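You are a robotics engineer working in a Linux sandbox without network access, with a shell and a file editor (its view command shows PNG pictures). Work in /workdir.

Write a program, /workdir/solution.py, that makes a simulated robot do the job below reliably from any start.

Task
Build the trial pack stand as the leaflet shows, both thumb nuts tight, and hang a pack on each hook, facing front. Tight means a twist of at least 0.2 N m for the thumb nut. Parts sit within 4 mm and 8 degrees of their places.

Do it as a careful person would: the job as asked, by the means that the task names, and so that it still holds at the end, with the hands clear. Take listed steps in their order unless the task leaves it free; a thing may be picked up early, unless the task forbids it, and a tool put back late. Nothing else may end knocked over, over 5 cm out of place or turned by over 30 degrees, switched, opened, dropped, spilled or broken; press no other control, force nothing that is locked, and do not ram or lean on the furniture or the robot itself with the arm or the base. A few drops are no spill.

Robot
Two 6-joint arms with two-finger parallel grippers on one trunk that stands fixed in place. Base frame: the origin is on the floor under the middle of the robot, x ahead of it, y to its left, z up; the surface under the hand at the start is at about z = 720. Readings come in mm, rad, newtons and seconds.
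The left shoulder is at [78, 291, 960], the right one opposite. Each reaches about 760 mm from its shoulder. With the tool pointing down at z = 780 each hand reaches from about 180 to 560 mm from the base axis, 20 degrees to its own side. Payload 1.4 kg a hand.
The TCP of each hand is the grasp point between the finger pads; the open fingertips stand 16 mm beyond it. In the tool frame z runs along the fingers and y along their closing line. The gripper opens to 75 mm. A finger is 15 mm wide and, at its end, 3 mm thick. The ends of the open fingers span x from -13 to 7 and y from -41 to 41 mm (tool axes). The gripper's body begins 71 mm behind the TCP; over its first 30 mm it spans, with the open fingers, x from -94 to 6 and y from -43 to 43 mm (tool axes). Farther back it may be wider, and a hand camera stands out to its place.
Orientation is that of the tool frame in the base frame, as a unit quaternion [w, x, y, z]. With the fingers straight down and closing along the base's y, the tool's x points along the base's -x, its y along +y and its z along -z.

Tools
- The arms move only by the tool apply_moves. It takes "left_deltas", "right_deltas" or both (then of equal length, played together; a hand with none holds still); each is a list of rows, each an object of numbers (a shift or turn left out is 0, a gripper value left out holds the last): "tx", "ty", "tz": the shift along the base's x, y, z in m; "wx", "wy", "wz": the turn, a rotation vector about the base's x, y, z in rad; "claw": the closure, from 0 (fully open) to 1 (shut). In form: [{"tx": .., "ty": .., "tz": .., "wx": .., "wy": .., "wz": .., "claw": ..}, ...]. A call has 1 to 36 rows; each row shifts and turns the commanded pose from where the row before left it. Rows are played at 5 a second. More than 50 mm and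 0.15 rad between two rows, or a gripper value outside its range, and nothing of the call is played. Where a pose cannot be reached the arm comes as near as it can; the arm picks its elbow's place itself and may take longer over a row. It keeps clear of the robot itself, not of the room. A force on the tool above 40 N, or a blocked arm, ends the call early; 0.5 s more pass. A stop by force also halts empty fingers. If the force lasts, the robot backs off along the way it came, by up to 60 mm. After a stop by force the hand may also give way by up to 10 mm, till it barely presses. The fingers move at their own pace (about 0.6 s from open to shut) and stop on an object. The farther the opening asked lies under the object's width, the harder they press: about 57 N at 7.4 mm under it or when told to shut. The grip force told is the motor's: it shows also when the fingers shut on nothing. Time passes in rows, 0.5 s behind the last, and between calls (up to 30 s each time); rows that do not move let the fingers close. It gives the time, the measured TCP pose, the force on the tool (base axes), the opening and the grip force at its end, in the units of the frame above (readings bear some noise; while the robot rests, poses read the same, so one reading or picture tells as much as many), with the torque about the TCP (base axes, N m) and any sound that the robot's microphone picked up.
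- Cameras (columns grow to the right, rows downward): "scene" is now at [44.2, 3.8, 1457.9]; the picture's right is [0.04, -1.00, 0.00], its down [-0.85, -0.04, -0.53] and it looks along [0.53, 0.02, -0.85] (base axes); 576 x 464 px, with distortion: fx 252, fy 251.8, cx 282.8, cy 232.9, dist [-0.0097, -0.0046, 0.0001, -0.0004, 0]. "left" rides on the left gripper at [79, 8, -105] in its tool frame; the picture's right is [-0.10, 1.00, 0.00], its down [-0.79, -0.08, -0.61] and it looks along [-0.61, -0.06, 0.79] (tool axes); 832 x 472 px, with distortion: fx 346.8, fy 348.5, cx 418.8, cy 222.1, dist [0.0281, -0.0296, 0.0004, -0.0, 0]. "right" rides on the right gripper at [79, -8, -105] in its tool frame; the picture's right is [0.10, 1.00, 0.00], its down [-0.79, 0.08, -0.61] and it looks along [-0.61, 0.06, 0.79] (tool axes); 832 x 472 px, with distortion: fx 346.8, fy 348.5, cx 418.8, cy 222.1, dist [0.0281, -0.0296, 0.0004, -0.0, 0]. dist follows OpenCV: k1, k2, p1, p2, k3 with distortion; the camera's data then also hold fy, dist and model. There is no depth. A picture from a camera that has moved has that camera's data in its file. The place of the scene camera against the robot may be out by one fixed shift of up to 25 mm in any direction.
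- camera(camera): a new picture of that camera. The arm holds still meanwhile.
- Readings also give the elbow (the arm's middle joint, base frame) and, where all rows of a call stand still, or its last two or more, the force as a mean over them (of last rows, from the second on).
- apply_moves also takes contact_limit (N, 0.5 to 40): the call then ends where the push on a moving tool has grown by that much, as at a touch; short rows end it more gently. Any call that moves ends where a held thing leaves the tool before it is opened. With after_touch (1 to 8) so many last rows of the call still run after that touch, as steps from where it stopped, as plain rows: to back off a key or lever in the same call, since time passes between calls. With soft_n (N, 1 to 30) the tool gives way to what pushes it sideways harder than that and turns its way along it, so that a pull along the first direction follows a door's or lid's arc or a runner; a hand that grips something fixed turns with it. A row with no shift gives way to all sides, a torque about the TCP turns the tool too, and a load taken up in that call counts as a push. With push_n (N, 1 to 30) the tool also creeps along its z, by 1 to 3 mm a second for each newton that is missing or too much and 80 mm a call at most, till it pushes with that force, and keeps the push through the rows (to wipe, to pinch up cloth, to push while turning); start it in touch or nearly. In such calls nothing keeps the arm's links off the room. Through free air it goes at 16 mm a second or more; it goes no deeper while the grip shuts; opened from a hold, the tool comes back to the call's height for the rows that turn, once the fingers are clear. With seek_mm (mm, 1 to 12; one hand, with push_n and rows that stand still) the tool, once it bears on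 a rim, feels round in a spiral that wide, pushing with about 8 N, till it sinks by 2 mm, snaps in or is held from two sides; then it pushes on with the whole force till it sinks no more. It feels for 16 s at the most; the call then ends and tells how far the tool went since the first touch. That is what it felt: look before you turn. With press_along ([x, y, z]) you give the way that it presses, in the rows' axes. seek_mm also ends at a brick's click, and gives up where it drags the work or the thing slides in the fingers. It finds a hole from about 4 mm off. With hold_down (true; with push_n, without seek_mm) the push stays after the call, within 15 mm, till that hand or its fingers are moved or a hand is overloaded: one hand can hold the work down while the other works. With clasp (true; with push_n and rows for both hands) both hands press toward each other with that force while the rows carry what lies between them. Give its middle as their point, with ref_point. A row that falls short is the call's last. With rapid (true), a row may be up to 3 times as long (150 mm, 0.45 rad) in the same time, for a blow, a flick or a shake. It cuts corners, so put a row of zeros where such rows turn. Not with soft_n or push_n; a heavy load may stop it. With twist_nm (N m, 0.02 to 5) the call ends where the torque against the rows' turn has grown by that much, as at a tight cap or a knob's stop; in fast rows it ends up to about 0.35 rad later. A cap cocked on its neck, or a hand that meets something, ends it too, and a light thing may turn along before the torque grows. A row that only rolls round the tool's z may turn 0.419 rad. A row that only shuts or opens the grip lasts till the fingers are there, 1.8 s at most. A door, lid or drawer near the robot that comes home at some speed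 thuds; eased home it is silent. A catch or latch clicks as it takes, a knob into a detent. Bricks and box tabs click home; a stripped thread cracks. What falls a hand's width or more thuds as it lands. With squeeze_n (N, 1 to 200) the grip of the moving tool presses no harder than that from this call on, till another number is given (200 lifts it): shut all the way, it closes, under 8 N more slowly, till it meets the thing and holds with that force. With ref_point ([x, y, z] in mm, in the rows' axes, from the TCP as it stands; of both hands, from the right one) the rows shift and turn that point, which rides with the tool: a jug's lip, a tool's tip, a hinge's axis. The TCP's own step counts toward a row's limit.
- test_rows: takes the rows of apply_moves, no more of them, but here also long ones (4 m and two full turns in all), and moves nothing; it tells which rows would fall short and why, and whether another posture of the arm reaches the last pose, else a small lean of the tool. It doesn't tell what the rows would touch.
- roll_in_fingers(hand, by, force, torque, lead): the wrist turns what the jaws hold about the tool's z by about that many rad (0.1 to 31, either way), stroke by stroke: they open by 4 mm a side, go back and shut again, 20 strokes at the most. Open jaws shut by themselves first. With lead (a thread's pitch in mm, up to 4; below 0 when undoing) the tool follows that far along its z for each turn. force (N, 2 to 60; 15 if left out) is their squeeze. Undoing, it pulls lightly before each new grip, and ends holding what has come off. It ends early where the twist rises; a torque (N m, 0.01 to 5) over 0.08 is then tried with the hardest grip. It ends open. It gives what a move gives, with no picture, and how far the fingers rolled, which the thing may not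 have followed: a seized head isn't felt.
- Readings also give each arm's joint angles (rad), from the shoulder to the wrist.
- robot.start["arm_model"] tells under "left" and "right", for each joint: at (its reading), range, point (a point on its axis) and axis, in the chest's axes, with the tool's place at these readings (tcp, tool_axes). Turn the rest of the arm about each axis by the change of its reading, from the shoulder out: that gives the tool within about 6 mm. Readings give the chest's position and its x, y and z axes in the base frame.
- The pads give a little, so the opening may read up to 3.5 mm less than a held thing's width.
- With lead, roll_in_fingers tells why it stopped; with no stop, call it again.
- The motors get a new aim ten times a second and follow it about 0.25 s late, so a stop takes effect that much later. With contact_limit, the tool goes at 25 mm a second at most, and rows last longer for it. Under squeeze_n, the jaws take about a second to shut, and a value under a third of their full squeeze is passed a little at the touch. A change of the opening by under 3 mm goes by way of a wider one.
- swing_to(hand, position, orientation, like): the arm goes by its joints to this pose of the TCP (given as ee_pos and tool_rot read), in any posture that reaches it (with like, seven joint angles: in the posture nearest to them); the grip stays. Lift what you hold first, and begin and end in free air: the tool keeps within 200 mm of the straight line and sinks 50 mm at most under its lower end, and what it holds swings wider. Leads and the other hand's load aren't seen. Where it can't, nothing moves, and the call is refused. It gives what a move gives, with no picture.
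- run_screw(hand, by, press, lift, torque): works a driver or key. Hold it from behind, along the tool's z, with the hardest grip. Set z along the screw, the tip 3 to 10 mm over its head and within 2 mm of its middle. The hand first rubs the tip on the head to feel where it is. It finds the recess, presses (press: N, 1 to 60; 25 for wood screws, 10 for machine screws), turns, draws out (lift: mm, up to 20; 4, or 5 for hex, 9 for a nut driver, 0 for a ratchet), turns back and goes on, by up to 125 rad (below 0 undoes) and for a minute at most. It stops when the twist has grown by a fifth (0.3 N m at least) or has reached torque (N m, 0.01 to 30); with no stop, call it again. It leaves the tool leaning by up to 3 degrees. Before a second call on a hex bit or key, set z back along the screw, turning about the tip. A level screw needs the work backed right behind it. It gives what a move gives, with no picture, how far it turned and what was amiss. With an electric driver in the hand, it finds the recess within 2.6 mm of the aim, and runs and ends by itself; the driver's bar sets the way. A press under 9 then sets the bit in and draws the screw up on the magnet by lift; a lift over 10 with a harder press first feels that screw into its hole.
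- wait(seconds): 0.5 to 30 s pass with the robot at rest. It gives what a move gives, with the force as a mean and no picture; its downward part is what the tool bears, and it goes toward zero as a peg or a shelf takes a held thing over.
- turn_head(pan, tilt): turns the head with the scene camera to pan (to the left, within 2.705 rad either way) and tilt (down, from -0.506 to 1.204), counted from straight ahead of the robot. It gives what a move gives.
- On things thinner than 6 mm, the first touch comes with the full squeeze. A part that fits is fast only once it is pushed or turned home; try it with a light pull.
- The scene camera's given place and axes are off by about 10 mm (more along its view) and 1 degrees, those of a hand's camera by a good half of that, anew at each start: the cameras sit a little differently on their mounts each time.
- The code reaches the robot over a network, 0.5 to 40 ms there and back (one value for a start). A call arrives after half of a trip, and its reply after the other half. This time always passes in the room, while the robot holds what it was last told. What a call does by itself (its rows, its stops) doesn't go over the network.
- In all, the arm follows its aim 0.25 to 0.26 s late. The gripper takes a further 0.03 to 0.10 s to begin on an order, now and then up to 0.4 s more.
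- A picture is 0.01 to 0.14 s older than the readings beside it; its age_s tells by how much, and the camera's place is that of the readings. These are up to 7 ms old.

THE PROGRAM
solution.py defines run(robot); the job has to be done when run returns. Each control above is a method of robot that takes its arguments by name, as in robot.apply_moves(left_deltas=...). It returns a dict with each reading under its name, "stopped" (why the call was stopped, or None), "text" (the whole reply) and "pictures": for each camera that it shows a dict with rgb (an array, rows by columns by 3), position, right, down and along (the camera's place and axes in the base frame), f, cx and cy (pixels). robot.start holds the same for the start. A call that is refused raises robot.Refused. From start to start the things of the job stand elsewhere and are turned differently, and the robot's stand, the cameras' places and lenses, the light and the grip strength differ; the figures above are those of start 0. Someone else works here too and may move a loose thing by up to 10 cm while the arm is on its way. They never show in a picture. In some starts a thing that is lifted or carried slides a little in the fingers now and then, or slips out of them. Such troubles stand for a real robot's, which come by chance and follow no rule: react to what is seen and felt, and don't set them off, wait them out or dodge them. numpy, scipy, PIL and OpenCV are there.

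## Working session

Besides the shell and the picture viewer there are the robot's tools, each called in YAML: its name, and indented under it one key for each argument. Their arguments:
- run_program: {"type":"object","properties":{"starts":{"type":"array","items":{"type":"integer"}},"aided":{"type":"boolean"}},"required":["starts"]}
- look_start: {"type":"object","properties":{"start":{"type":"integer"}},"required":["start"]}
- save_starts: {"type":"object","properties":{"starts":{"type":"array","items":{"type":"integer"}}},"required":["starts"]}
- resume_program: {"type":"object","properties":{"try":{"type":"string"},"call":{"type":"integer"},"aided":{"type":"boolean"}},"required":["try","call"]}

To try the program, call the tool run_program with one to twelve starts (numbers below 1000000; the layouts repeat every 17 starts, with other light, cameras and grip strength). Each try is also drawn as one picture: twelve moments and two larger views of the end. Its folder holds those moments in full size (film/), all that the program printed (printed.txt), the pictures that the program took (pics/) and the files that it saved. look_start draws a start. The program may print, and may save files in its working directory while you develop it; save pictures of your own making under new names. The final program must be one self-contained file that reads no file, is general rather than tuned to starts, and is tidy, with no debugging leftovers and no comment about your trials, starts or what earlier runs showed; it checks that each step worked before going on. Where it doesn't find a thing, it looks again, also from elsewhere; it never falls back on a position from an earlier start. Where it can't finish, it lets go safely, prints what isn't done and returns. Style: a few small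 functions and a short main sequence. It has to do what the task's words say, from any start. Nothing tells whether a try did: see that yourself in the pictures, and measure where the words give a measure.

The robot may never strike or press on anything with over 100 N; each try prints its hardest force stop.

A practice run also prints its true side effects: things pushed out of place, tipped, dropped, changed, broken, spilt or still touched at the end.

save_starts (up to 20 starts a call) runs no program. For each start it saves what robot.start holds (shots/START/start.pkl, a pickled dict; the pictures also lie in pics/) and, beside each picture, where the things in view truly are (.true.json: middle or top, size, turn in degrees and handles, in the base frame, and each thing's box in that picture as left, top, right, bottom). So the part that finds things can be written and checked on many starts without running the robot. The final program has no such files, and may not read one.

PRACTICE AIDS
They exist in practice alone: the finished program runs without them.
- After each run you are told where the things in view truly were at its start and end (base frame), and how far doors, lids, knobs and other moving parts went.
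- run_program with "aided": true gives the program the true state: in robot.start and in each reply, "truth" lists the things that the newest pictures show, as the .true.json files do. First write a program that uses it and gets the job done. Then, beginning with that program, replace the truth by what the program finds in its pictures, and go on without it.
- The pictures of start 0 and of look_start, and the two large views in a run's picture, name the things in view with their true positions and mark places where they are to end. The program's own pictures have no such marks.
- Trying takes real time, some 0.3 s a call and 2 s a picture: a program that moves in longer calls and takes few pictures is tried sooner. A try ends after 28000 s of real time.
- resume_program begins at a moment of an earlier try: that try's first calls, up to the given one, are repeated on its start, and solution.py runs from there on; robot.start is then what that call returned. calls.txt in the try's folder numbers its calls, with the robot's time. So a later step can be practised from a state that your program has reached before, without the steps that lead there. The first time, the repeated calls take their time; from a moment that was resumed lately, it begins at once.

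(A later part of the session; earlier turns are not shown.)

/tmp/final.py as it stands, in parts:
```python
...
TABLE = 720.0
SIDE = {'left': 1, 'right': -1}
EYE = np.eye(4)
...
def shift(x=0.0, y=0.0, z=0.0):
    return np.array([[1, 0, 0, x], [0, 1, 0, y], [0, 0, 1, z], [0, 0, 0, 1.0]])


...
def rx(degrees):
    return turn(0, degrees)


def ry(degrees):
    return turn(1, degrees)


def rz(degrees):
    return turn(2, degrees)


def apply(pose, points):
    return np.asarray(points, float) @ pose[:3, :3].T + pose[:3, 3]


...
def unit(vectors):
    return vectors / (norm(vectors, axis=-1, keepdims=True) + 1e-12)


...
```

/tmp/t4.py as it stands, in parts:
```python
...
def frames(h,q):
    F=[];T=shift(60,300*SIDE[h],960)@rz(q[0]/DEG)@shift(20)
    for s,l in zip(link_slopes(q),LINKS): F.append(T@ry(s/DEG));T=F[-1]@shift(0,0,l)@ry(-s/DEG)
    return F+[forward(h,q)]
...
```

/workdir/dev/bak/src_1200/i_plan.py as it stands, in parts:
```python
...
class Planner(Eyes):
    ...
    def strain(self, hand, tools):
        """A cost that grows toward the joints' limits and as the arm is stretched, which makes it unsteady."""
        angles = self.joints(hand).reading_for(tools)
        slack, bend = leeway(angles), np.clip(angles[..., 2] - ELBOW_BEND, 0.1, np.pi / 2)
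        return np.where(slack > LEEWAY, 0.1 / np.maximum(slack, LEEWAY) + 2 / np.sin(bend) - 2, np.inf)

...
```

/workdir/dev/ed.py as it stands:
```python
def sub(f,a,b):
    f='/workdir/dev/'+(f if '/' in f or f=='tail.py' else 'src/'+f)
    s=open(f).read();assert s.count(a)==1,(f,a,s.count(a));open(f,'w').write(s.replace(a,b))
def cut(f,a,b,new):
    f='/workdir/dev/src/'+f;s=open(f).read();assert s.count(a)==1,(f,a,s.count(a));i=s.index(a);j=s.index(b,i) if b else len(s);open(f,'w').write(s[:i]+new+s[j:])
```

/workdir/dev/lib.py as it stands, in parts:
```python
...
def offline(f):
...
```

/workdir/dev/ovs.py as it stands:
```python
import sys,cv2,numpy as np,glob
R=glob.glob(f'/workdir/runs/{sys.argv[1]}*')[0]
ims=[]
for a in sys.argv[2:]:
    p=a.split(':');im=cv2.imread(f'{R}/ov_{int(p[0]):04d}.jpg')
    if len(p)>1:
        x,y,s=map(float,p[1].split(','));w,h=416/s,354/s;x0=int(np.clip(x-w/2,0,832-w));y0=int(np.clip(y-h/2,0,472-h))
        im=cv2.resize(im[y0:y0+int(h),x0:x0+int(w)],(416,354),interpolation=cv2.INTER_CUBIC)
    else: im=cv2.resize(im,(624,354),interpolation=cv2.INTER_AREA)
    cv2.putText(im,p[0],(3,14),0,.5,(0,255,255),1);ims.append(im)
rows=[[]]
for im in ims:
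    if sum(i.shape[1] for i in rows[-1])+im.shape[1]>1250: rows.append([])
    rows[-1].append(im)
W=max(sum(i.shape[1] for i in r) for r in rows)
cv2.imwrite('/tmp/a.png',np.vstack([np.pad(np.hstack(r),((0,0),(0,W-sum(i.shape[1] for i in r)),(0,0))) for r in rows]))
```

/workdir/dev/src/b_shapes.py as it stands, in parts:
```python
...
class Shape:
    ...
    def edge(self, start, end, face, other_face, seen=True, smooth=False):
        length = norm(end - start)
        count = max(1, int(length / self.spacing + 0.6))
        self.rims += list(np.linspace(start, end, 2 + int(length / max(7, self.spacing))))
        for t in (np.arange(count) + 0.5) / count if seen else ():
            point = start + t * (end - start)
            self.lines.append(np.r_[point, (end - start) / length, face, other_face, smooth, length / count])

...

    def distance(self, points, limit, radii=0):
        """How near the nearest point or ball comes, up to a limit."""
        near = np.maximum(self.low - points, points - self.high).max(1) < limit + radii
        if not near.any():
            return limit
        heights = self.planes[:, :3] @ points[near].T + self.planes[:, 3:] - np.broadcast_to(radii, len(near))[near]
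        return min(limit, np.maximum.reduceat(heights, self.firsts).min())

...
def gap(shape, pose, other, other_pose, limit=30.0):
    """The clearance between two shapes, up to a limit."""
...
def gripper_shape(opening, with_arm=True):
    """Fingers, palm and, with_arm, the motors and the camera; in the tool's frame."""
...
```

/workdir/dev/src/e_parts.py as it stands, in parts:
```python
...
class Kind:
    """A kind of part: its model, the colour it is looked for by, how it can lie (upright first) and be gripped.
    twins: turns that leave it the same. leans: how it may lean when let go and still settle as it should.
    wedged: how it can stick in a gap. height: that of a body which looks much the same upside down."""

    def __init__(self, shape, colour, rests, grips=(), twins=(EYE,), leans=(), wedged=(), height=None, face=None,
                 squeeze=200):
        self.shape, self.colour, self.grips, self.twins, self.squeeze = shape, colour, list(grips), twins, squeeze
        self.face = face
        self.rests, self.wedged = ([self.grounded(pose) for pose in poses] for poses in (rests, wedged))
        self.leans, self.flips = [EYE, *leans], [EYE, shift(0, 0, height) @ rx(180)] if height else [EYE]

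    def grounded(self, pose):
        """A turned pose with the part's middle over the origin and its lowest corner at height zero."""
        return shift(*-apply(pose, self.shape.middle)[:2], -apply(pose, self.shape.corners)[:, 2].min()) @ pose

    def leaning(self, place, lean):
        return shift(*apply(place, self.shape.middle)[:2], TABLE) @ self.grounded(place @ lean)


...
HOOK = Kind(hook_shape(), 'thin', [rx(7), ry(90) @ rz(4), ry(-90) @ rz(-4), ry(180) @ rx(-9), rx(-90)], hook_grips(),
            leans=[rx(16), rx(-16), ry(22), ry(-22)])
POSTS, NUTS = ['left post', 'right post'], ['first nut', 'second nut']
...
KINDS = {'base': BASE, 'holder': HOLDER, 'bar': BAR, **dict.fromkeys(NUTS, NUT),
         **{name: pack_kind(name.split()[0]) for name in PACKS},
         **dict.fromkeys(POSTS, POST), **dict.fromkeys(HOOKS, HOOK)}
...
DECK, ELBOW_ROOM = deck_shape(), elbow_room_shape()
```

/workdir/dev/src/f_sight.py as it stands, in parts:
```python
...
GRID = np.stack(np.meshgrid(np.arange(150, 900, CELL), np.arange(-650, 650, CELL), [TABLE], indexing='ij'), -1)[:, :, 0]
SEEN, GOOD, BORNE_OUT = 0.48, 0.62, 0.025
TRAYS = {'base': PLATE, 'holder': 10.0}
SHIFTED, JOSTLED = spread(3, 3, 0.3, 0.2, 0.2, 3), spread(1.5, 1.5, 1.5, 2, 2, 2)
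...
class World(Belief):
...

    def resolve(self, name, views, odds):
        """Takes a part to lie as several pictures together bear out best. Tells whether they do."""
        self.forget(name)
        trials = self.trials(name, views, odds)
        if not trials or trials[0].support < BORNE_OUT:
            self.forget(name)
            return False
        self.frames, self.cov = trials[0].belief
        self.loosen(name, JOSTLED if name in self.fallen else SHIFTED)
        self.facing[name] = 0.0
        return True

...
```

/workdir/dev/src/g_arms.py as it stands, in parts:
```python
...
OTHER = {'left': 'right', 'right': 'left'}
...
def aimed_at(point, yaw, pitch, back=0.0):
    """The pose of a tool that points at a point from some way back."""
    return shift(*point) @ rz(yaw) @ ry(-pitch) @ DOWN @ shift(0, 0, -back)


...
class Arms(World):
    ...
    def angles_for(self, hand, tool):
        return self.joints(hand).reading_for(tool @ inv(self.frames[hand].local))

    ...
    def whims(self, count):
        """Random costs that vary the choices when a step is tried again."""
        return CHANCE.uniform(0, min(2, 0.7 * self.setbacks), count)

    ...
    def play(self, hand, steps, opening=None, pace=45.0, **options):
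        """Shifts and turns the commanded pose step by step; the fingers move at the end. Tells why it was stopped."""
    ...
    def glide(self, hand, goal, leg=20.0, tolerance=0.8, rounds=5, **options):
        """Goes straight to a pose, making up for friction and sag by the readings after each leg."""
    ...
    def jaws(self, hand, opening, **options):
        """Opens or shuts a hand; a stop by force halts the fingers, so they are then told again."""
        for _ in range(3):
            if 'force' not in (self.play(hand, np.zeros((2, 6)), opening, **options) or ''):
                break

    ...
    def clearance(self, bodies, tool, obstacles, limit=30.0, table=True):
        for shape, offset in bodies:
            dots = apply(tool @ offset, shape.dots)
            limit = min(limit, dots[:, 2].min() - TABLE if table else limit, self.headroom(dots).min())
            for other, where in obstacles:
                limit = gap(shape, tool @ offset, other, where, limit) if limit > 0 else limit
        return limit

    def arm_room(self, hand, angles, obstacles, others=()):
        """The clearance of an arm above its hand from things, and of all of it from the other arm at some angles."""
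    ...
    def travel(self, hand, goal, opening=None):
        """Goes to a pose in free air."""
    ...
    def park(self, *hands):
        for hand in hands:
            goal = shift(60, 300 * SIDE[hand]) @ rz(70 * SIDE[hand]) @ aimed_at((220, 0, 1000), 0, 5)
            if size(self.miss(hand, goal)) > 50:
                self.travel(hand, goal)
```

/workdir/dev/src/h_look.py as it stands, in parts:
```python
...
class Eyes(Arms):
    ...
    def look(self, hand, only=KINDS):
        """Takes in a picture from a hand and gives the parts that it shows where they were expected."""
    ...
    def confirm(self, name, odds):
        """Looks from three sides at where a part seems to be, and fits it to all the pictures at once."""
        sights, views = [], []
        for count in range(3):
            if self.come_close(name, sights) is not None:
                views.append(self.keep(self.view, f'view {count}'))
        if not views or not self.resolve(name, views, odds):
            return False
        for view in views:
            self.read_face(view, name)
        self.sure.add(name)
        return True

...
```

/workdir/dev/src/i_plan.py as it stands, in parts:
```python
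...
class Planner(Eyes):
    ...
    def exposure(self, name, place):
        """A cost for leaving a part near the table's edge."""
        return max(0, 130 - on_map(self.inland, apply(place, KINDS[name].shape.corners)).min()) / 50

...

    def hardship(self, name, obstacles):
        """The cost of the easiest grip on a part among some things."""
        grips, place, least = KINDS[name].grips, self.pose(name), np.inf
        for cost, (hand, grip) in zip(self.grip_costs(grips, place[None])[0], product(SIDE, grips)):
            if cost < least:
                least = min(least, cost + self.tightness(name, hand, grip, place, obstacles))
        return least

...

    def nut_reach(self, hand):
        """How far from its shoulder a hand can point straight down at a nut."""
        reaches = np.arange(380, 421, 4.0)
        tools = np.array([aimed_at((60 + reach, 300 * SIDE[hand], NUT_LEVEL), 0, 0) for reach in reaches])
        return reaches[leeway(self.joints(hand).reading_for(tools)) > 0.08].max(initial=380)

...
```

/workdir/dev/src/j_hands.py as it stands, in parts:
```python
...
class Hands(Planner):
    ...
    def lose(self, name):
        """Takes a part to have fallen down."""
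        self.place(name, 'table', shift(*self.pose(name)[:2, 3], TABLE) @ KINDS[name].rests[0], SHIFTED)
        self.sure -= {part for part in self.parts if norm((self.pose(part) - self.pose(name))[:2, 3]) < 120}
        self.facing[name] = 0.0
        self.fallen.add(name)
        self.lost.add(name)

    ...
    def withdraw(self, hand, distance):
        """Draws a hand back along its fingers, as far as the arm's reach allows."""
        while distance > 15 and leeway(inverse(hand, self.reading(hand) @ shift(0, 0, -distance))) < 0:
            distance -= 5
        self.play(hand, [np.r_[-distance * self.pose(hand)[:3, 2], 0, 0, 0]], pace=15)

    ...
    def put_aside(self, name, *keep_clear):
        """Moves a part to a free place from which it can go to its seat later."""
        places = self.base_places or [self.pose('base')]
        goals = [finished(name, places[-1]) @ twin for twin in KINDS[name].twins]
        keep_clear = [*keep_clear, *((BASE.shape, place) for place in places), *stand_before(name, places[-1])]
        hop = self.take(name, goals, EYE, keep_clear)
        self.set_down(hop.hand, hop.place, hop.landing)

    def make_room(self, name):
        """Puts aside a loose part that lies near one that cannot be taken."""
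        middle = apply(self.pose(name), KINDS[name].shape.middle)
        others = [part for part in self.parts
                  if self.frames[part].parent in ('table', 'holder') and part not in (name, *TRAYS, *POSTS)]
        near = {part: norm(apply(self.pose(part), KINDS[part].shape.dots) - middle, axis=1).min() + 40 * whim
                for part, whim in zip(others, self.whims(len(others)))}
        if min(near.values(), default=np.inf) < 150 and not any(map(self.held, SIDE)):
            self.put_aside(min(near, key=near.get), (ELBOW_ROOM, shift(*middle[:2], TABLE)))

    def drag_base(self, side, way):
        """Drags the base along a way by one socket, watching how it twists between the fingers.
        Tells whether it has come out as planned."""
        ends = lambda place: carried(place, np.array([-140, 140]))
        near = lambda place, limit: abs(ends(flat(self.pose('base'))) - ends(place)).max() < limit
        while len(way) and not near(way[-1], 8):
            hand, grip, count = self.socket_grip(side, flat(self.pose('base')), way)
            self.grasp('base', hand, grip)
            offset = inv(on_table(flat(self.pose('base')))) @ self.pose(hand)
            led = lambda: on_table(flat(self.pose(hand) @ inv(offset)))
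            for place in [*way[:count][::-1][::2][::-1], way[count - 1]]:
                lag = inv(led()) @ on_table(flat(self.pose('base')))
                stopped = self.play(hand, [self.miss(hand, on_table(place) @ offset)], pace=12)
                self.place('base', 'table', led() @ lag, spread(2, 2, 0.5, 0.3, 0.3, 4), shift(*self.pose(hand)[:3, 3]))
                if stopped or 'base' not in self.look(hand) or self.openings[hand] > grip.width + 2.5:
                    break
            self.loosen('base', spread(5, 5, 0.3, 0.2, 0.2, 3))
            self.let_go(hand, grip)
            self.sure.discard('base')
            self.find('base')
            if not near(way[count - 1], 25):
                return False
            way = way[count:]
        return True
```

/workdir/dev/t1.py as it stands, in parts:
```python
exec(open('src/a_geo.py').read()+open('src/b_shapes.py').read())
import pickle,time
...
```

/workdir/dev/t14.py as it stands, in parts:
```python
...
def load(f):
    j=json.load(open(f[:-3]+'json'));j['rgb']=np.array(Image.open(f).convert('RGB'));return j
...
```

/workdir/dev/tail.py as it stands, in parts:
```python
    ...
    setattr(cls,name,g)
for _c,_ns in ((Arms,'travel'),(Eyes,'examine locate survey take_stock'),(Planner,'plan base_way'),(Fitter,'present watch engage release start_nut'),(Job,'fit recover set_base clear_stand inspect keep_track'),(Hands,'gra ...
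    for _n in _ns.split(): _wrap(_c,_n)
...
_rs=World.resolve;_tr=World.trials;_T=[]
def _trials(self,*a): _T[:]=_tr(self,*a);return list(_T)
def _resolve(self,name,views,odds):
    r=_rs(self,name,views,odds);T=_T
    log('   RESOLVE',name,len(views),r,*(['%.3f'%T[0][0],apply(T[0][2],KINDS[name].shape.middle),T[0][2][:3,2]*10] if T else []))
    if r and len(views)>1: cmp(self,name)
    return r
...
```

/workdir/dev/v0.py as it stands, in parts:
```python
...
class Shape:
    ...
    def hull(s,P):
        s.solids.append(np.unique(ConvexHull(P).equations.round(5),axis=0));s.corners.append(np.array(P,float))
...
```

```bash
cd /workdir/dev; ./lg 065_start105 'STAGED' 150 | grep -v travel | head -60; for s in 104 106 108 110 115; do echo == $s; grep -A1 "RESOLVE .* hook 3" ../runs/065_start$s/log.txt | head -4; done
```

```text
STAGED DROP first hook [ 429.5 -267. 842.8]
==== checkpoint setback call 629
#629 recover
#629 check_load right
 !! check_load the first hook has slipped out of the hand
==== checkpoint first hook call 629
#629 fit first hook
#629 examine base
 #634 left basb:78 holh:78 grep:72 barb:66 sech:75 lefp:73 rigp:73 firh:24 blup:- sup72
 ray az -0 el -52 d 270
#634 keep_track
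#634 locate first hook
 #639 right holh:81 basb:81 rigp:72 thih:79 barb:74 sech:83 secn:77 sup68
 ray az -14 el -51 d 282
 RESOLVE first hook 1 False 0.024 [ 405.7 -286. 737.9] [ 0.5 -9.9 0.9]
 #645 right basb:84 holh:80 thih:83 sech:80 rigp:79 sup82
 ray az 61 el -51 d 282
 RESOLVE first hook 1 False 0.021 [ 405.3 -272.1 744.4] [-1.5 -1.5 9.8]
 #648 right basb:87 rigp:82 barb:84 secn:76 holh:65 lefp:75 sup81
 ray az 76 el -51 d 332
 RESOLVE first hook 1 False 0.012 [ 648.4 -135.5 730.4] [-8.9 4.5 -0.3]
 #651 right holh:79 basb:75 thih:65 rigp:72 sech:78 sup68
 ray az -0 el -51 d 334
 RESOLVE first hook 1 False 0.020 [ 664.4 -301.8 729.1] [-0.3 -0.5 10. ]
 #654 right holh:80 sech:82 thih:70 basb:-
 ray az -60 el -51 d 277
 RESOLVE first hook 1 False 0.000 [ 487.4 -285.4 741.1] [ -0.7 0.6 -10. ]
 #657 right basb:84 lefp:75 rigp:68 secn:77 holh:82 barb:84 sup88
 ray az 45 el -51 d 280
 RESOLVE first hook 1 False 0.004 [186.2 -39.8 755.2] [-3.5 9.4 0.2]
 #660 right blup:79 barb:71 basb:85 grep:81 lefp:63 firn:84 secn:86 sup81
 ray az 30 el -52 d 389
 RESOLVE first hook 1 False -0.007 [463.4 65. 731.9] [-3. 1.2 9.4]
 #665 left basb:84 blup:81 grep:77 lefp:83 sup63
 ray az -60 el -52 d 323
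 RESOLVE first hook 1 False 0.009 [417.5 87. 761.5] [ 4.9 -8.7 -0.4]
 #668 left basb:84 grep:73 orap:80 lefp:- sup70
 ray az -62 el -67 d 267
 RESOLVE first hook 1 False 0.002 [200.8 108.7 730.4] [ 0.7 -1.3 9.9]
 #673 right holh:75 rigp:75 sech:78 thih:83
 ray az 30 el -51 d 334
 RESOLVE first hook 1 False 0.009 [ 386.2 -280.2 738.7] [-0.5 1.4 -9.9]
 #678 left 
 ray az 133 el -68 d 270
 RESOLVE first hook 1 False 0.009 [197.7 265.3 729.3] [ 0. -1.9 -9.8]
 !! locate the first hook cannot be found
==== checkpoint setback call 678
#678 recover
#678 clear_stand
#678 keep_track
#678 locate first hook
 #684 right holh:78 sech:80 thih:77
 ray az -74 el -51 d 281
 RESOLVE first hook 1 False 0.005 [ 378.3 -287.5 737.9] [ 0.3 -10. -0.3]
 #689 left basb:84 orap:81 blup:75 grep:68 lefp:40 sup70
 ray az -61 el -52 d 268
 RESOLVE first hook 1 False -0.006 [337.6 20.2 732.2] [10. -0.2 -0.2]
 #694 right basb:85 grep:70 barb:74 lefp:76 rigp:68 holh:91 secn:86 firn:84 sup71
 ray az 30 el -51 d 390
 RESOLVE first hook 1 False -0.000 [327.3 -33.7 755.6] [-1.9 -9.8 -0.2]
== 104
   RESOLVE third hook 3 True 0.192 [464.1 -28.6 729.5] [ 0.2 -1.2 -9.9]
   TRUE third hook [464.0, -29.0, 732.0] 35.0 178 err [ 0.1  0.4 -2.5] 33.6
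== 106
   RESOLVE first hook 3 True 0.183 [462.   61.5 731.4] [  0.4  -0.3 -10. ]
   TRUE first hook [462.0, 62.0, 732.0] 40.0 178 err [ 0.  -0.5 -0.6] 39.0
== 108
   RESOLVE third hook 3 True 0.242 [522.1 -64.2 726.7] [-9.5  3.   0.3]
   TRUE third hook [523.0, -60.0, 727.0] -107.0 90 err [-0.9 -4.2 -0.3] -119.7
== 110
   RESOLVE first hook 3 False 0.014 [189.5 -45.7 735.2] [-10.    0.1  -0. ]
1087s #609 travel left [ 135.2  506.7 1000. ]
--
   RESOLVE first hook 3 True 0.250 [ 256.4 -103.4  736.3] [-8.  -6.   0.1]
== 115
   RESOLVE first hook 3 True 0.206 [556.1 -98.2 726.9] [4.  9.1 0.1]
   TRUE first hook [558.0, -98.0, 727.0] 157.0 90 err [-1.9 -0.2 -0.1] 159.6
```

```bash
cd /workdir/dev; sed -n 1,200p src/c_vision.py
```

```text
# ---------------------------------------------------------------- pictures

class View:
    """A picture with its lens. Points are given in the camera's frame."""

    def __init__(self, picture, camera):
        self.camera, self.hands = camera, None
        self.focal = np.array([picture['f'], picture.get('fy', picture['f'])])
        self.centre = np.array([picture['cx'], picture['cy']])
        self.lens = np.array(picture.get('dist', np.zeros(5)), float)
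        left, _, right = np.linalg.svd(np.c_[picture['right'], picture['down'], picture['along']])
        self.told = shift(*picture['position'])
        self.told[:3, :3] = left @ right
        image = cv2.GaussianBlur(picture['rgb'].astype(np.float32), (0, 0), 0.7)
        self.size = np.array(image.shape[1::-1])
        pixels = image[::4, ::4].reshape(-1, 3)
        greys = pixels[pixels.min(1) > 0.7 * pixels.max(1)]
        bright = greys[np.argsort(greys.sum(1))[int(0.8 * len(greys)):int(0.97 * len(greys))]]
        self.image = image * (200 / np.median(bright, 0))

    def project(self, points):
        flat = points[..., :2] / np.maximum(points[..., 2:], 1)
        x, y = flat[..., 0], flat[..., 1]
        square_radius = np.minimum(x * x + y * y, 2.2)
        k1, k2, p1, p2 = self.lens[:4]
        scale = 1 + square_radius * (k1 + k2 * square_radius) + 2 * p1 * y + 2 * p2 * x
        bent = np.stack([x * scale + p2 * square_radius, y * scale + p1 * square_radius], -1)
        return bent * self.focal + self.centre

    def inside(self, points):
        pixels = self.project(points)
        return (points[..., 2] > 20) & (pixels > 4).all(-1) & (pixels < self.size - 5).all(-1)

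    def across(self, points, along):
        """The pixels of edge points and the directions across their edges."""
        pixels = self.project(points)
        return pixels, unit(self.project(points + 0.1 * along) - pixels)[..., ::-1] * [-1, 1]

    def lookup(self, layer, pixels):
        pixels = np.clip(pixels.round(), 0, self.size - 1).astype(int)
        return layer[pixels[..., 1], pixels[..., 0]]

    @lru_cache(4)
    def colours(self, glare=False):
        """For each pixel and each of COLOURS whether it has that colour, or one that glare may have washed out."""
        hue, strength, value = cv2.split(cv2.cvtColor(self.image, cv2.COLOR_RGB2HSV))
        washed_out = glare & (strength > 0.09) & (value > 110)
        vivid, deep = (washed_out | (strength > least) & (value > 30) for least in (0.28, 0.36))
        hats = [cv2.morphologyEx(value, kind, np.ones((11, 11))) for kind in (cv2.MORPH_TOPHAT, cv2.MORPH_BLACKHAT)]
        thin = cv2.dilate(np.maximum(*hats), np.ones((7, 7))) > 28
        return np.dstack([vivid & ((hue < 15) | (hue > 335)), vivid & (hue >= 15) & (hue < 50),
                          vivid & (hue > 85) & (hue < 175), deep & (hue > 195) & (hue < 255),
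                          (strength < 0.3) & (value < 110), (strength < 0.22) & (value > 75), thin])

    @lru_cache(4)
    def edges(self, blur):
        """Edge strength with twice the edge's direction as a complex number, smeared over some pixels."""
        dx, dy = (cv2.Sobel(self.image, cv2.CV_32F, *order) / 4 for order in ((1, 0), (0, 1)))
        tensor = ((dx + 1j * dy) ** 2).mean(2)
        tensor /= np.abs(tensor) + 14 ** 2
        parts = [cv2.GaussianBlur(part, (0, 0), blur) for part in (tensor.real, tensor.imag)]
        return (parts[0] + 1j * parts[1]) * max(1, 0.8 * blur)

    def nearest_edges(self, pixels, normals, reach, contrast):
        """For each pixel the offset along its normal to the likeliest edge, and that edge's strength."""
        offsets = np.arange(-int(reach) - 2, int(reach) + 3)
        grid = (pixels[:, None, None] + offsets[:, None, None] * normals[:, None, None]
                + np.array([-2, -1, 0, 1, 2])[:, None] * (normals[:, ::-1] * [1, -1])[:, None, None])
        samples = cv2.remap(self.image, grid.reshape(len(pixels), -1, 2).astype(np.float32), None,
                            cv2.INTER_LINEAR, borderMode=cv2.BORDER_REPLICATE)
        profile = samples.reshape(grid.shape[:3] + (3,)).mean(2)
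        slope = norm(profile[:, 2:] - profile[:, :-2], axis=2) / np.sqrt(3)
        middle, light = slope[:, 1:-1], np.minimum(1, (profile[:, 2:-2].mean(2) + 15) / 150)
        peaks = (middle > slope[:, :-2]) & (middle >= slope[:, 2:])
        strength = peaks * middle ** 2 / (middle ** 2 + light * contrast ** 2)
        best = (strength * np.exp(-(offsets[2:-2] / reach) ** 2)).argmax(1)
        rows = np.arange(len(best))
        before, peak, after = slope[rows, best], slope[rows, best + 1], slope[rows, best + 2]
        fine = np.clip(0.5 * (before - after) / np.minimum(before - 2 * peak + after, -1e-6), -0.5, 0.5)
        return offsets[2:-2][best] + fine, strength[rows, best]

    def visible(self, shape, pose, screens):
        """The edge points and spots of a shape that are in the picture and not behind any screen."""
        chosen = []
        for indices, points in zip(shape.facing(inv(pose)[:3, 3]), (shape.points, shape.spots)):
            points = apply(pose, points[indices])
            keep = self.inside(points)
            for other, back, grown in screens:
                keep[keep] = ~other.hides(back[:3, 3], apply(back, points[keep]), grown)
            chosen.append(indices[keep])
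        return chosen


class Fit:
    """The pose of a shape in a camera's frame, drawn onto the picture's edges from a first guess."""

    def __init__(self, view, shape, expected, cov, chosen, pose, reaches):
        self.view, self.shape, self.chosen, self.pose = view, shape, chosen, pose
        prior = inv(cov)
        for reach in reaches:
            self.improve(prior, untwist(inv(expected) @ self.pose), reach)
        offset = untwist(inv(expected) @ self.pose)
        self.surprise = offset @ prior @ offset
        self.merit = (self.score + self.key_score) / 2 - 0.004 * self.surprise

    def rates(self):
        """Pixels, normals and how far each edge point moves along its normal with the pose."""
        local = self.shape.points[self.chosen]
        points = apply(self.pose, local)
        pixels, normals = self.view.across(points, self.shape.along[self.chosen] @ self.pose[:3, :3].T)
        pull = normals * self.view.focal / points[:, 2:]
        pull = np.c_[pull, -(pull * points[:, :2]).sum(1) / points[:, 2]] @ self.pose[:3, :3]
        return pixels, normals, np.c_[pull, np.cross(local, pull)]

    def improve(self, prior, offset, reach):
        pixels, normals, rates = self.rates()
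        wanted, strength = self.view.nearest_edges(pixels, normals, reach, self.shape.contrast)
        alone = uncrowded(pixels, normals) if reach < 5 else np.ones(len(pixels))
        step = np.zeros(6)
        for width in np.maximum(0.6, 0.5 * reach * 0.75 ** np.arange(6)):
            miss = rates @ step - wanted
            weights = alone * np.maximum(0, strength - 0.15) / (1 + (miss / width) ** 2) ** 2 / max(1.3, 2 * width) ** 2
            self.information, self.slope = rates.T @ (rates * weights[:, None]), rates.T @ (weights * miss)
            change = -solve(self.information + prior, self.slope + prior @ (offset + step))
            step += change
        self.slope += self.information @ change
        self.pose = self.pose @ twist(step)
        matches = strength * np.exp(-0.4 * (rates @ step - wanted) ** 2)
        self.pixels, self.matches, self.weights = pixels, matches, alone
        leverage = (rates * solve(rates.T @ rates + prior, rates.T).T).sum(1)
        self.score, self.key_score = np.average(matches, weights=alone), np.average(matches, weights=alone * leverage)
        pulls = alone[:, None] * unit(rates[:, :3]) ** 2
        self.support = (matches @ pulls + 1) / (pulls.sum(0) + 2)


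def uncrowded(pixels, normals):
    """Low weights for edges so close to a parallel one that the picture blurs them into one."""
    apart = pixels[None] - pixels[:, None]
    across = np.abs((apart * normals[:, None]).sum(2))
    crowded = (across > 0.8) & (across < 3.5) & ((apart ** 2).sum(2) < 50) & (np.abs(normals @ normals.T) > 0.97)
    return np.where(crowded.any(1), 0.2, 1.0)


def best_fit(view, shape, expected, cov, screens):
    """The best of several fits begun within the uncertainty, or None if too little is in view."""
    chosen = view.visible(shape, expected, screens)[0]
    if len(chosen) < 14:
        return None
    fit = Fit(view, shape, expected, cov, chosen[::1 + len(chosen) // 120], expected, [2])
    rates = fit.rates()[2]
    doubt = np.sqrt(np.percentile(((rates @ cov) * rates).sum(1), 95))
    reaches = [reach for reach in (24, 13, 7, 4, 2.5) if reach < 2.5 * doubt + 4.1]
    for start in [np.zeros(6), *CHANCE.multivariate_normal(np.zeros(6), 1.5 * cov, int(min(60, 3 * doubt)))]:
        skipped = CHANCE.integers(2) * (doubt > 4)
        other = Fit(view, shape, expected, cov, fit.chosen, expected @ twist(start), reaches[skipped:])
        fit = max(fit, other, key=lambda candidate: candidate.merit)
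        if fit.merit > 0.8 and len(chosen) > 60 and shape.radius > 100:
            break
    chosen = view.visible(shape, fit.pose, screens)[0]
    return Fit(view, shape, expected, cov, chosen, fit.pose, [3, 2, 2]) if len(chosen) >= 14 else None


def search_tile(view, back, shape, places, rest, screens, colours):
    """Scores a shape resting at these places at every yaw; gives the best pose for each place."""
    centre = places.mean(0)
    blur = float(np.clip(round(3.5 * view.focal[0] / norm(apply(back, centre))), 1.5, 6))
    offsets = ((places - centre) @ back[:3, :3].T)[:, None]
    yaws = np.arange(0, 360, 5 if shape.radius > 70 else 360 if shape.radius < 25 and abs(rest[2, 2]) > 0.9 else 10)
    scores = np.ones((len(yaws), len(places)))
    for yaw, score in zip(yaws, scores):
        pose = back @ shift(*centre) @ rz(yaw) @ rest
        edges, spots = shape.facing(inv(pose)[:3, 3], 90)
        if len(spots):
            pixels = view.project(apply(pose, shape.spots[spots]) + offsets)
            votes = view.lookup(colours, pixels)[:, np.arange(len(spots)), shape.colours[spots]]
            score *= share(votes, view.lookup(screens, pixels))
            score *= score > 0.5
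        if score.any():
            points = apply(pose, shape.points[edges])
            normals = view.across(points, shape.along[edges] @ pose[:3, :3].T)[1] @ [1, -1j]
            pixels = view.project(points + offsets[score > 0])
            votes = np.clip((view.lookup(view.edges(blur), pixels) * normals ** 2).real, -0.2, 0.7) / 0.7
            score[score > 0] *= share(votes, view.lookup(screens, pixels))
    return [(column.max(), shift(*place) @ rz(yaws[column.argmax()]) @ rest)
            for place, column in zip(places, scores.T) if column.max() > 0.2]


def share(votes, unseen):
    """The mean vote of each row; what cannot be seen counts as a weak vote."""
    return np.where(unseen, 0.35, votes).mean(1)
```

```bash
cd /workdir/dev; python3 ovs.py 065_start105 639:416,330,1.8 645:416,330,1.8 684:416,330,1.8 651:416,380,1.8; grep "TRUE first hook\|RESOLVE first hook 3" ../runs/065_start105/log.txt | head -20; grep -h "RESOLVE .* 3 True" -A1 ../runs/0{48,49,51,55,58,60,65}*/log.txt | grep -A1 RESOLVE | grep -v '^--' | paste - - | grep TRUE | awk '{print}' | sed 's/  */ /g' | python3 -c "
import sys,re
import numpy as np
rows=[]
for l in sys.stdin:
    m=re.search(r'RESOLVE (.*?) 3 True ([\d.]+).*err \[(.*?)\]',l)
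    if m: rows.append((m.group(1).split()[-1],float(m.group(2)),round(np.linalg.norm([float(x) for x in m.group(3).split()]))))
for k in sorted({r[0] for r in rows}):
    print(k,'good',sorted(r[1] for r in rows if r[0]==k and r[2]<12)[:10],'bad',sorted((r[1],r[2]) for r in rows if r[0]==k and r[2]>=12))
"
```

```text
   RESOLVE first hook 3 True 0.085 [699.  -80.5 733. ] [-3.   1.  -9.5]
   TRUE first hook [398.0, -277.0, 752.0] -72.0 38 err [301.  196.5 -19. ] -69.8
   RESOLVE first hook 3 False -0.015 [ 419.4 -327.3  751. ] [-0.4  0.4 10. ]
   RESOLVE first hook 3 True 0.089 [ 663.  -282.3  725.2] [10.  -0.1 -0.5]
   TRUE first hook [433.0, -374.0, 755.0] -72.0 2 err [230.   91.7 -29.8] 40.4
   RESOLVE first hook 3 True 0.077 [ 684.2 -304.3  750.3] [10.  -0.3 -0.3]
   TRUE first hook [433.0, -374.0, 755.0] -72.0 2 err [251.2  69.7  -4.7] -91.5
   RESOLVE first hook 3 True 0.051 [ 672.  -284.7  724.1] [9.8 1.9 0.3]
   TRUE first hook [433.0, -374.0, 755.0] -72.0 2 err [239.   89.3 -30.9] 120.1
   RESOLVE first hook 3 True 0.058 [ 687.7 -304.4  751.9] [-10.    0.5   0.5]
   TRUE first hook [433.0, -374.0, 755.0] -72.0 2 err [254.7  69.6  -3.1] 87.6
   RESOLVE first hook 3 False -0.045 [195.  -39.9 729.8] [ 1.3 -0.9  9.9]
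   RESOLVE first hook 3 False 0.025 [ 408.4 -288.   740.4] [ 1.2 -0.6 -9.9]
   RESOLVE first hook 3 False
   RESOLVE first hook 3 False 0.017 [ 403.1 -290.9  735.9] [-2.1 -9.8  0.2]
bar good [0.251, 0.304, 0.318] bad []
hook good [0.15, 0.183, 0.192, 0.206, 0.233, 0.236, 0.242, 0.25, 0.276] bad [(0.029, 240), (0.047, 250), (0.049, 248), (0.05, 258), (0.051, 257), (0.053, 276), (0.058, 264), (0.062, 255), (0.064, 237), (0.066, 161), (0.066, 237), (0.068, 233), (0.072, 239), (0.075, 178), (0.077, 261), (0.085, 360), (0.089, 249), (0.09, 164), (0.09, 236), (0.12, 237)]
nut good [0.205, 0.208, 0.219, 0.256] bad [(0.099, 72)]
pack good [0.344, 0.543] bad []
post good [0.197] bad []
```

View /tmp/a.png

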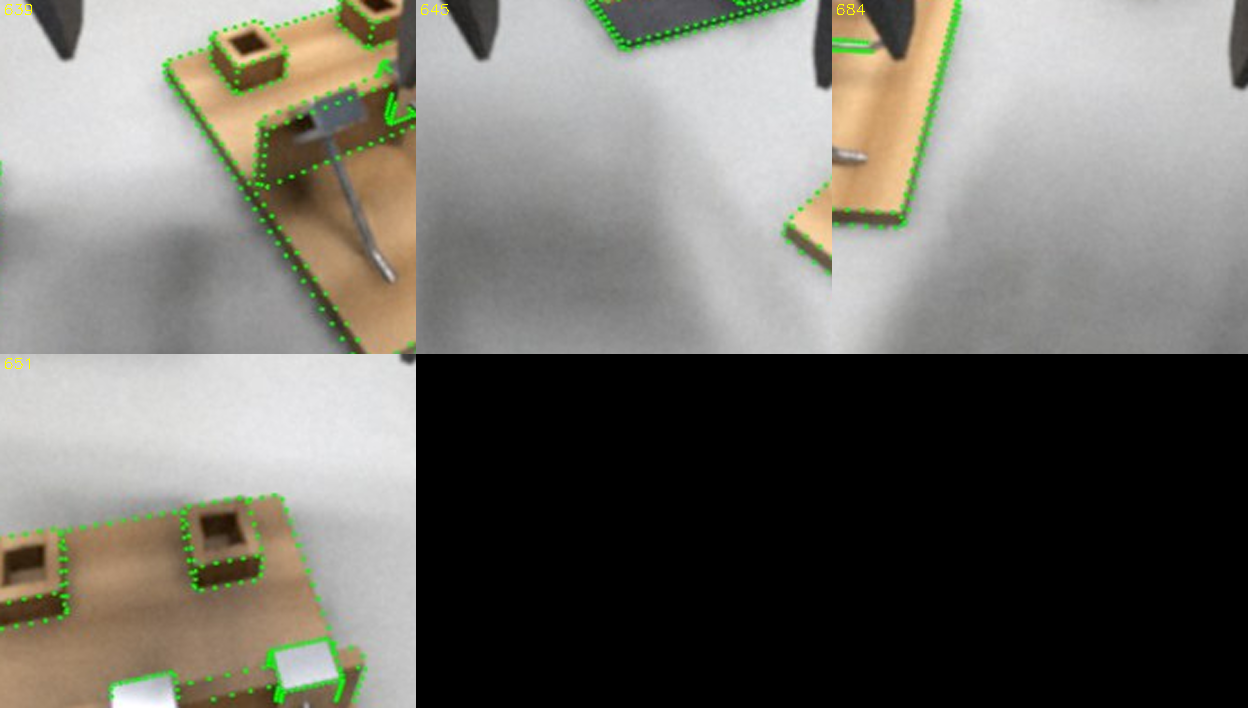

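```bash
cd /workdir/dev; grep -H "RESOLVE .* [23] True" ../runs/0*/log.txt | sed 's/..\/runs\///; s/\/log.txt: *RESOLVE//' | grep -v hook | cut -c1-80; cat ed.py; sed -n 1,60p src/a_geo.py
```

```text
053_start58 second nut 3 True 0.205 [201.9 138.6 728.1] [-0.  0. 10.]
053_start58 green pack 3 True 0.328 [193.2 243.8 766.9] [ 0.  0. 10.]
053_start58 bar 3 True 0.044 [314.3 201.8 728.5] [ 9.8  2.2 -0. ]
053_start60 second nut 3 True 0.222 [374.8  -5.  736.5] [  0.1  -0.1 -10. ]
058_start78 second nut 3 True 0.099 [197.2 -54.3 727.4] [ 0. -0. 10.]
058_start78 green pack 3 True 0.344 [184.3 240.1 766.8] [ 0. -0. 10.]
058_start78 second nut 3 True 0.256 [ 195.7 -124.5  727.9] [-0.  0. 10.]
058_start78 second nut 3 True 0.205 [ 195.6 -125.   727.8] [ 0. -0. 10.]
060_start68 first nut 3 True 0.219 [276.6  61.9 727.8] [ 0. -0. 10.]
060_start83 bar 3 True 0.304 [431.4 -32.1 732.2] [ 0.2  0.  10. ]
060_start83 bar 3 True 0.318 [388.9  46.  732.2] [-0.  0. 10.]
060_start86 second nut 3 True 0.208 [205.3 -22.6 727.8] [ 0. -0. 10.]
060_start86 left post 3 True 0.197 [371.7 -80.7 742.8] [-4.2  8.9 -1.6]
065_start106 bar 3 True 0.251 [481.4  22.5 739.2] [-0.2  0.1 10. ]
065_start106 blue pack 3 True 0.543 [581.1 286.  728.9] [ 9.6  2.8 -0. ]
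def sub(f,a,b):
    f='/workdir/dev/'+(f if '/' in f or f=='tail.py' else 'src/'+f)
    s=open(f).read();assert s.count(a)==1,(f,a,s.count(a));open(f,'w').write(s.replace(a,b))
def cut(f,a,b,new):
    f='/workdir/dev/src/'+f;s=open(f).read();assert s.count(a)==1,(f,a,s.count(a));i=s.index(a);j=s.index(b,i) if b else len(s);open(f,'w').write(s[:i]+new+s[j:])
"""Builds the trial pack stand and hangs the three packs on it.

Every part has a wire model. The models are matched to the edges in the pictures, and one Kalman
filter keeps the places of the parts together with the errors of the arms and the cameras.
Lengths are in mm; poses are 4 x 4 matrices. A part's x runs to the right as seen from its front,
its y to its rear and its z up.
"""
from collections import Counter, namedtuple
from contextlib import suppress
from copy import deepcopy
from functools import lru_cache
from itertools import cycle, islice, product, takewhile

import cv2
import numpy as np
from numpy.linalg import inv, norm, solve
from scipy.spatial import ConvexHull

DEG = np.pi / 180
TABLE = 720.0
SIDE = {'left': 1, 'right': -1}
EYE = np.eye(4)
DOWN = np.diag([-1.0, 1, -1, 1])
CHANCE = np.random.default_rng(0)


class Setback(Exception):
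    """A step did not work out; it may be tried again."""


class Blocked(Setback):
    """There is no way for an arm; it has not moved."""


class Hemmed(Setback):
    """A part cannot be taken where it lies."""

    def __init__(self, name):
        super().__init__(f'there is no way to take the {name} to its place')
        self.name = name


# ---------------------------------------------------------------- poses

def shift(x=0.0, y=0.0, z=0.0):
    return np.array([[1, 0, 0, x], [0, 1, 0, y], [0, 0, 1, z], [0, 0, 0, 1.0]])


def turn(axis, degrees):
    i, j = (axis + 1) % 3, (axis + 2) % 3
    pose = np.eye(4)
    pose[i, i] = pose[j, j] = np.cos(degrees * DEG)
    pose[j, i] = np.sin(degrees * DEG)
    pose[i, j] = -pose[j, i]
    return pose


def rx(degrees):
    return turn(0, degrees)
```

```bash
cd /workdir/dev; cat > /tmp/e.py <<'EOF'
from ed import sub, cut
sub('f_sight.py','SEEN, GOOD, BORNE_OUT = 0.48, 0.62, 0.025','SEEN, GOOD, BORNE_OUT = 0.48, 0.62, 0.05')
sub('f_sight.py','def resolve(self, name, views, odds):','def resolve(self, name, views, odds, least=BORNE_OUT):')
sub('f_sight.py','trials[0].support < BORNE_OUT:','trials[0].support < least * (len(views) - 0.5):')
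sub('h_look.py','if not views or not self.resolve(name, views, odds):','if not views or not self.resolve(name, views, odds, BORNE_OUT / (1 + self.setbacks // 4)):')
sub('tail.py','''def _resolve(self,name,views,odds):
    r=_rs(self,name,views,odds)''','''def _resolve(self,name,views,odds,*a):
    r=_rs(self,name,views,odds,*a)''')
sub('tail.py','make_room drag_base','make_room nudge drag_base')
sub('e_parts.py','''            leans=[rx(16), rx(-16), ry(22), ry(-22)])''','''            leans=[rx(16), rx(-16), ry(22), ry(-22)], wedged=[rx(42)])''')
sub('e_parts.py','wedged: how it can stick in a gap. height:','wedged: how it can stick on an edge. height:')
sub('b_shapes.py','''    def distance(self, points, limit, radii=0):''','''    def centroid(self):
        return np.average([hull.mean(0) for hull in self.hulls], 0, [ConvexHull(hull).volume for hull in self.hulls])

    def distance(self, points, limit, radii=0):''')
sub('i_plan.py','''    def hardship(self, name, obstacles):
        """The cost of the easiest grip on a part among some things."""
        grips, place, least = KINDS[name].grips, self.pose(name), np.inf
''','''    def hardship(self, name, obstacles, moved=EYE):
        """The cost of the easiest grip on a part among some things."""
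        grips, place, least = KINDS[name].grips, moved @ self.pose(name), np.inf
''')
sub('i_plan.py','''    def nut_reach(self, hand):''','''    def shoves(self, name, obstacles):
        """Free ways along the table that end where a part can be gripped, the best first."""
        shape, pose, rated = KINDS[name].shape, self.pose(name), []
        room = lambda way: self.clearance([(shape, EYE)], shift(*way + [0, 0, 2.5]) @ pose, obstacles, 2, table=False)
        needed = room(np.zeros(3)) - 1.5
        for heading, length in product(range(0, 360, 20), (40, 75, 110)):
            way = apply(rz(heading), (length, 0, 0))
            if all(room(share * way) > needed for share in np.linspace(0, 1, length // 7)):
                cost = self.hardship(name, obstacles, shift(*way)) + 2 * self.exposure(name, shift(*way) @ pose)
                rated += [(cost + length / 80 + self.whims(1)[0], way)] if cost < np.inf else []
        return [way for _, way in sorted(rated, key=lambda entry: entry[0])]

    def pushers(self, name, way, obstacles):
        """Hands, poses of their shut fingers just behind a part and the ways from there that shove it along."""
        shape, pose, fingers, ahead = KINDS[name].shape, self.pose(name), gripper_shape(0), unit(way)
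        middle, dots = apply(pose, shape.centroid()), apply(pose, shape.dots)
        rear = ((dots - middle) @ ahead)[abs(np.cross(dots - middle, ahead)[:, 2]) < 9].min()
        for pitch, spare, yaw, hand in product((0, 20, 40, 55), (11, 18, 28), range(-165, 180, 15), SIDE):
            tip = np.r_[middle[:2], dots[:, 2].min() + 5] + (rear - spare) * ahead
            tool, stroke = aimed_at(tip, yaw, pitch, 14), way + (spare - 5) * ahead
            entry = [tool @ shift(0, 0, -back) for back in (0, 20, 45)]
            stages = entry + [shift(*share * stroke) @ tool @ shift(0, 0, -back)
                              for share, back in ((0.25, 0), (0.5, 0), (0.75, 0), (1, 0), (1, 45))]
            if (self.strain(hand, np.array(stages)).max() < 4
                    and all(gap(fingers, stage, shape, pose, 3) > 2 for stage in entry)
                    and all(self.clearance([(fingers, EYE)], stage, obstacles, 3, table=False) > 2
                            and self.arm_room(hand, self.angles_for(hand, stage), obstacles) > 6 for stage in stages)):
                yield hand, tool, stroke

    def nut_reach(self, hand):''')
cut('j_hands.py','    def make_room(self, name):','    def drag_base(','''    def nudge(self, name):
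        """Shoves a part with shut fingers to where it can be gripped."""
        obstacles = self.obstacles(name, *SIDE)
        choices = ((way, *pusher) for way in self.shoves(name, obstacles) for pusher in self.pushers(name, way, obstacles))
        for way, hand, tool, stroke in islice(choices, 1):
            self.park(OTHER[hand])
            self.jaws(hand, 0)
            self.travel(hand, tool @ shift(0, 0, -45))
            for back in (20, 0):
                self.look(hand)
                self.glide(hand, tool @ shift(0, 0, -back), tolerance=1.2, contact_limit=22)
            self.place(name, 'table', shift(*way) @ self.pose(name), SHIFTED)
            self.lose(name)
            self.glide(hand, shift(*stroke) @ tool, leg=10, rounds=0, contact_limit=22)
            self.play(hand, [np.r_[-12 * unit(way), 0, 0, 0]])
            self.withdraw(hand, 45)

    def make_room(self, name):
        """Frees a part that cannot be taken: a loose part near it is put aside or, if that is no help, it is shoved."""
        if any(map(self.held, SIDE)):
            return
        middle, loose = apply(self.pose(name), KINDS[name].shape.middle), self.frames[name].parent == 'table'
        others = [part for part in self.parts
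                  if self.frames[part].parent in ('table', 'holder') and part not in (name, *TRAYS, *POSTS)]
        near = {part: norm(apply(self.pose(part), KINDS[part].shape.dots) - middle, axis=1).min() + 40 * whim
                for part, whim in zip(others, self.whims(len(others)))}
        if loose and self.hardship(name, self.obstacles(name, *SIDE, *others)) == np.inf:
            self.nudge(name)
        elif min(near.values(), default=np.inf) < 150:
            self.put_aside(min(near, key=near.get), (ELBOW_ROOM, shift(*middle[:2], TABLE)))
        elif loose:
            self.nudge(name)

''')
EOF
PYTHONPATH=. python3 /tmp/e.py; cat > mc2.py <<'EOF'
import sys,re,time,glob,os
os.environ['OMP_NUM_THREADS']='1';os.environ['OPENBLAS_NUM_THREADS']='1'
from lib import *
cases=[(f,)+pickle.load(open(f,'rb')) for f in sorted(glob.glob('/tmp/fail_*.pkl'))]
cases+=[('',f'/workdir/runs/065_start{s}/ck_{c:04d}.pkl',n,None) for s,c,n in ((104,916,'third hook'),(106,837,'first hook'),(108,869,'third hook'))]
for f,ck,name,pose in cases[int(sys.argv[1])::2]:
    job=offline(ck);job.setbacks=1
    if pose is not None: job.place(name,'table',pose,SHIFTED)
    t=time.time();ob=job.obstacles(name,*SIDE);ways=job.shoves(name,ob);t1=time.time()
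    r=next(((w,*p) for w in ways for p in job.pushers(name,w,ob)),None)
    print(f[5:],name,apply(job.pose(name),KINDS[name].shape.middle).round(),'hard %.1f'%job.hardship(name,ob),len(ways),'ways',None if r is None else (r[0].round(),r[1],r[2][:3,3].round(),r[2][:3,2].round(2)),'%.0fs %.0fs'%(t1-t,time.time()-t1),flush=True)
EOF
(timeout 500 python3 mc2.py 0 > /tmp/m0.txt 2>&1 &) ; timeout 500 python3 mc2.py 1 > /tmp/m1.txt 2>&1; sleep 8; cat /tmp/m0.txt /tmp/m1.txt
```

```text
fail_bar_10.pkl bar [ 571. -185.  732.] hard inf 0 ways None 0s 0s
fail_bar_22.pkl bar [498.  89. 732.] hard inf 0 ways None 0s 0s
fail_bar_9.pkl bar [444.  29. 740.] hard inf 5 ways (array([75.,  0.,  0.]), 'left', array([420.,  29., 747.]), array([ 0.,  0., -1.])) 1s 1s
fail_right_post_15.pkl right post [ 529. -207.  737.] hard inf 27 ways None 2s 8s
fail_right_post_21.pkl right post [362. -75. 727.] hard inf 4 ways (array([ 38., -14.,   0.]), 'left', array([277., -45., 739.]), array([ 0.,  0., -1.])) 0s 0s
 third hook [463. -30. 729.] hard inf 3 ways None 1s 1s
 third hook [522. -63. 726.] hard inf 2 ways None 1s 0s
fail_bar_16.pkl bar [476.  72. 732.] hard inf 18 ways None 1s 5s
fail_bar_31.pkl bar [513. 140. 732.] hard inf 0 ways None 0s 0s
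fail_right_post_10.pkl right post [381. -99. 727.] hard inf 0 ways None 0s 0s
fail_right_post_16.pkl right post [ 589. -275.  727.] hard inf 0 ways None 0s 0s
fail_right_post_6.pkl right post [ 620. -170.  727.] hard inf 2 ways None 0s 0s
 first hook [462.  61. 732.] hard inf 3 ways None 0s 1s
```

```bash
cd /workdir/dev; cat > mc3.py <<'EOF'
import sys,re,time,glob,os
os.environ['OMP_NUM_THREADS']='1';os.environ['OPENBLAS_NUM_THREADS']='1'
from lib import *
cases=[(f,)+pickle.load(open(f,'rb')) for f in sorted(glob.glob('/tmp/fail_*.pkl'))]
cases+=[('',f'/workdir/runs/065_start{s}/ck_{c:04d}.pkl',n,None) for s,c,n in ((104,916,'third hook'),(106,837,'first hook'),(108,869,'third hook'))]
ims=[]
for f,ck,name,pose in cases:
    job=offline(ck);job.setbacks=1
    if pose is not None: job.place(name,'table',pose,SHIFTED)
    pose=job.pose(name);shape=KINDS[name].shape
    ob=job.obstacles(name,*SIDE)
    im=np.clip(job.room*4+128,0,255).astype(np.uint8);im=cv2.cvtColor(cv2.resize(im[:120,50:210],None,fx=2.5,fy=2.5),8)
    px=lambda p:(int((p[1]+400)/2),int((p[0]-150)/2))
    for s,w in ob+[(shape,pose)]:
        for p in apply(w,s.dots): cv2.circle(im,px(p),1,(0,0,255) if s is shape and w is pose else (150,80,0),-1)
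    room = lambda way: job.clearance([(shape, EYE)], shift(*way + [0, 0, 2.5]) @ pose, ob, 2, table=False)
    needed = room(np.zeros(3)) - 1.5;mid=apply(pose,shape.centroid())
    for heading, length in product(range(0, 360, 20), (40, 75, 110)):
        way = apply(rz(heading), (length, 0, 0))
        if all(room(share * way) > needed for share in np.linspace(0, 1, length // 7)):
            cv2.circle(im,px(mid+way),3,(0,200,0) if job.hardship(name,ob,shift(*way))<np.inf else (0,0,0),-1)
    im=im[::-1,::-1].copy();cv2.putText(im,(f[10:-4] or name)+' %.1f'%needed,(3,14),0,.5,(0,0,0));ims.append(im)
while len(ims)%3: ims.append(ims[0]*0)
cv2.imwrite('/tmp/a.png',np.vstack([np.hstack(ims[i:i+3]) for i in range(0,len(ims),3)]))
EOF
python3 mc3.py
```

```text
(no output)
```

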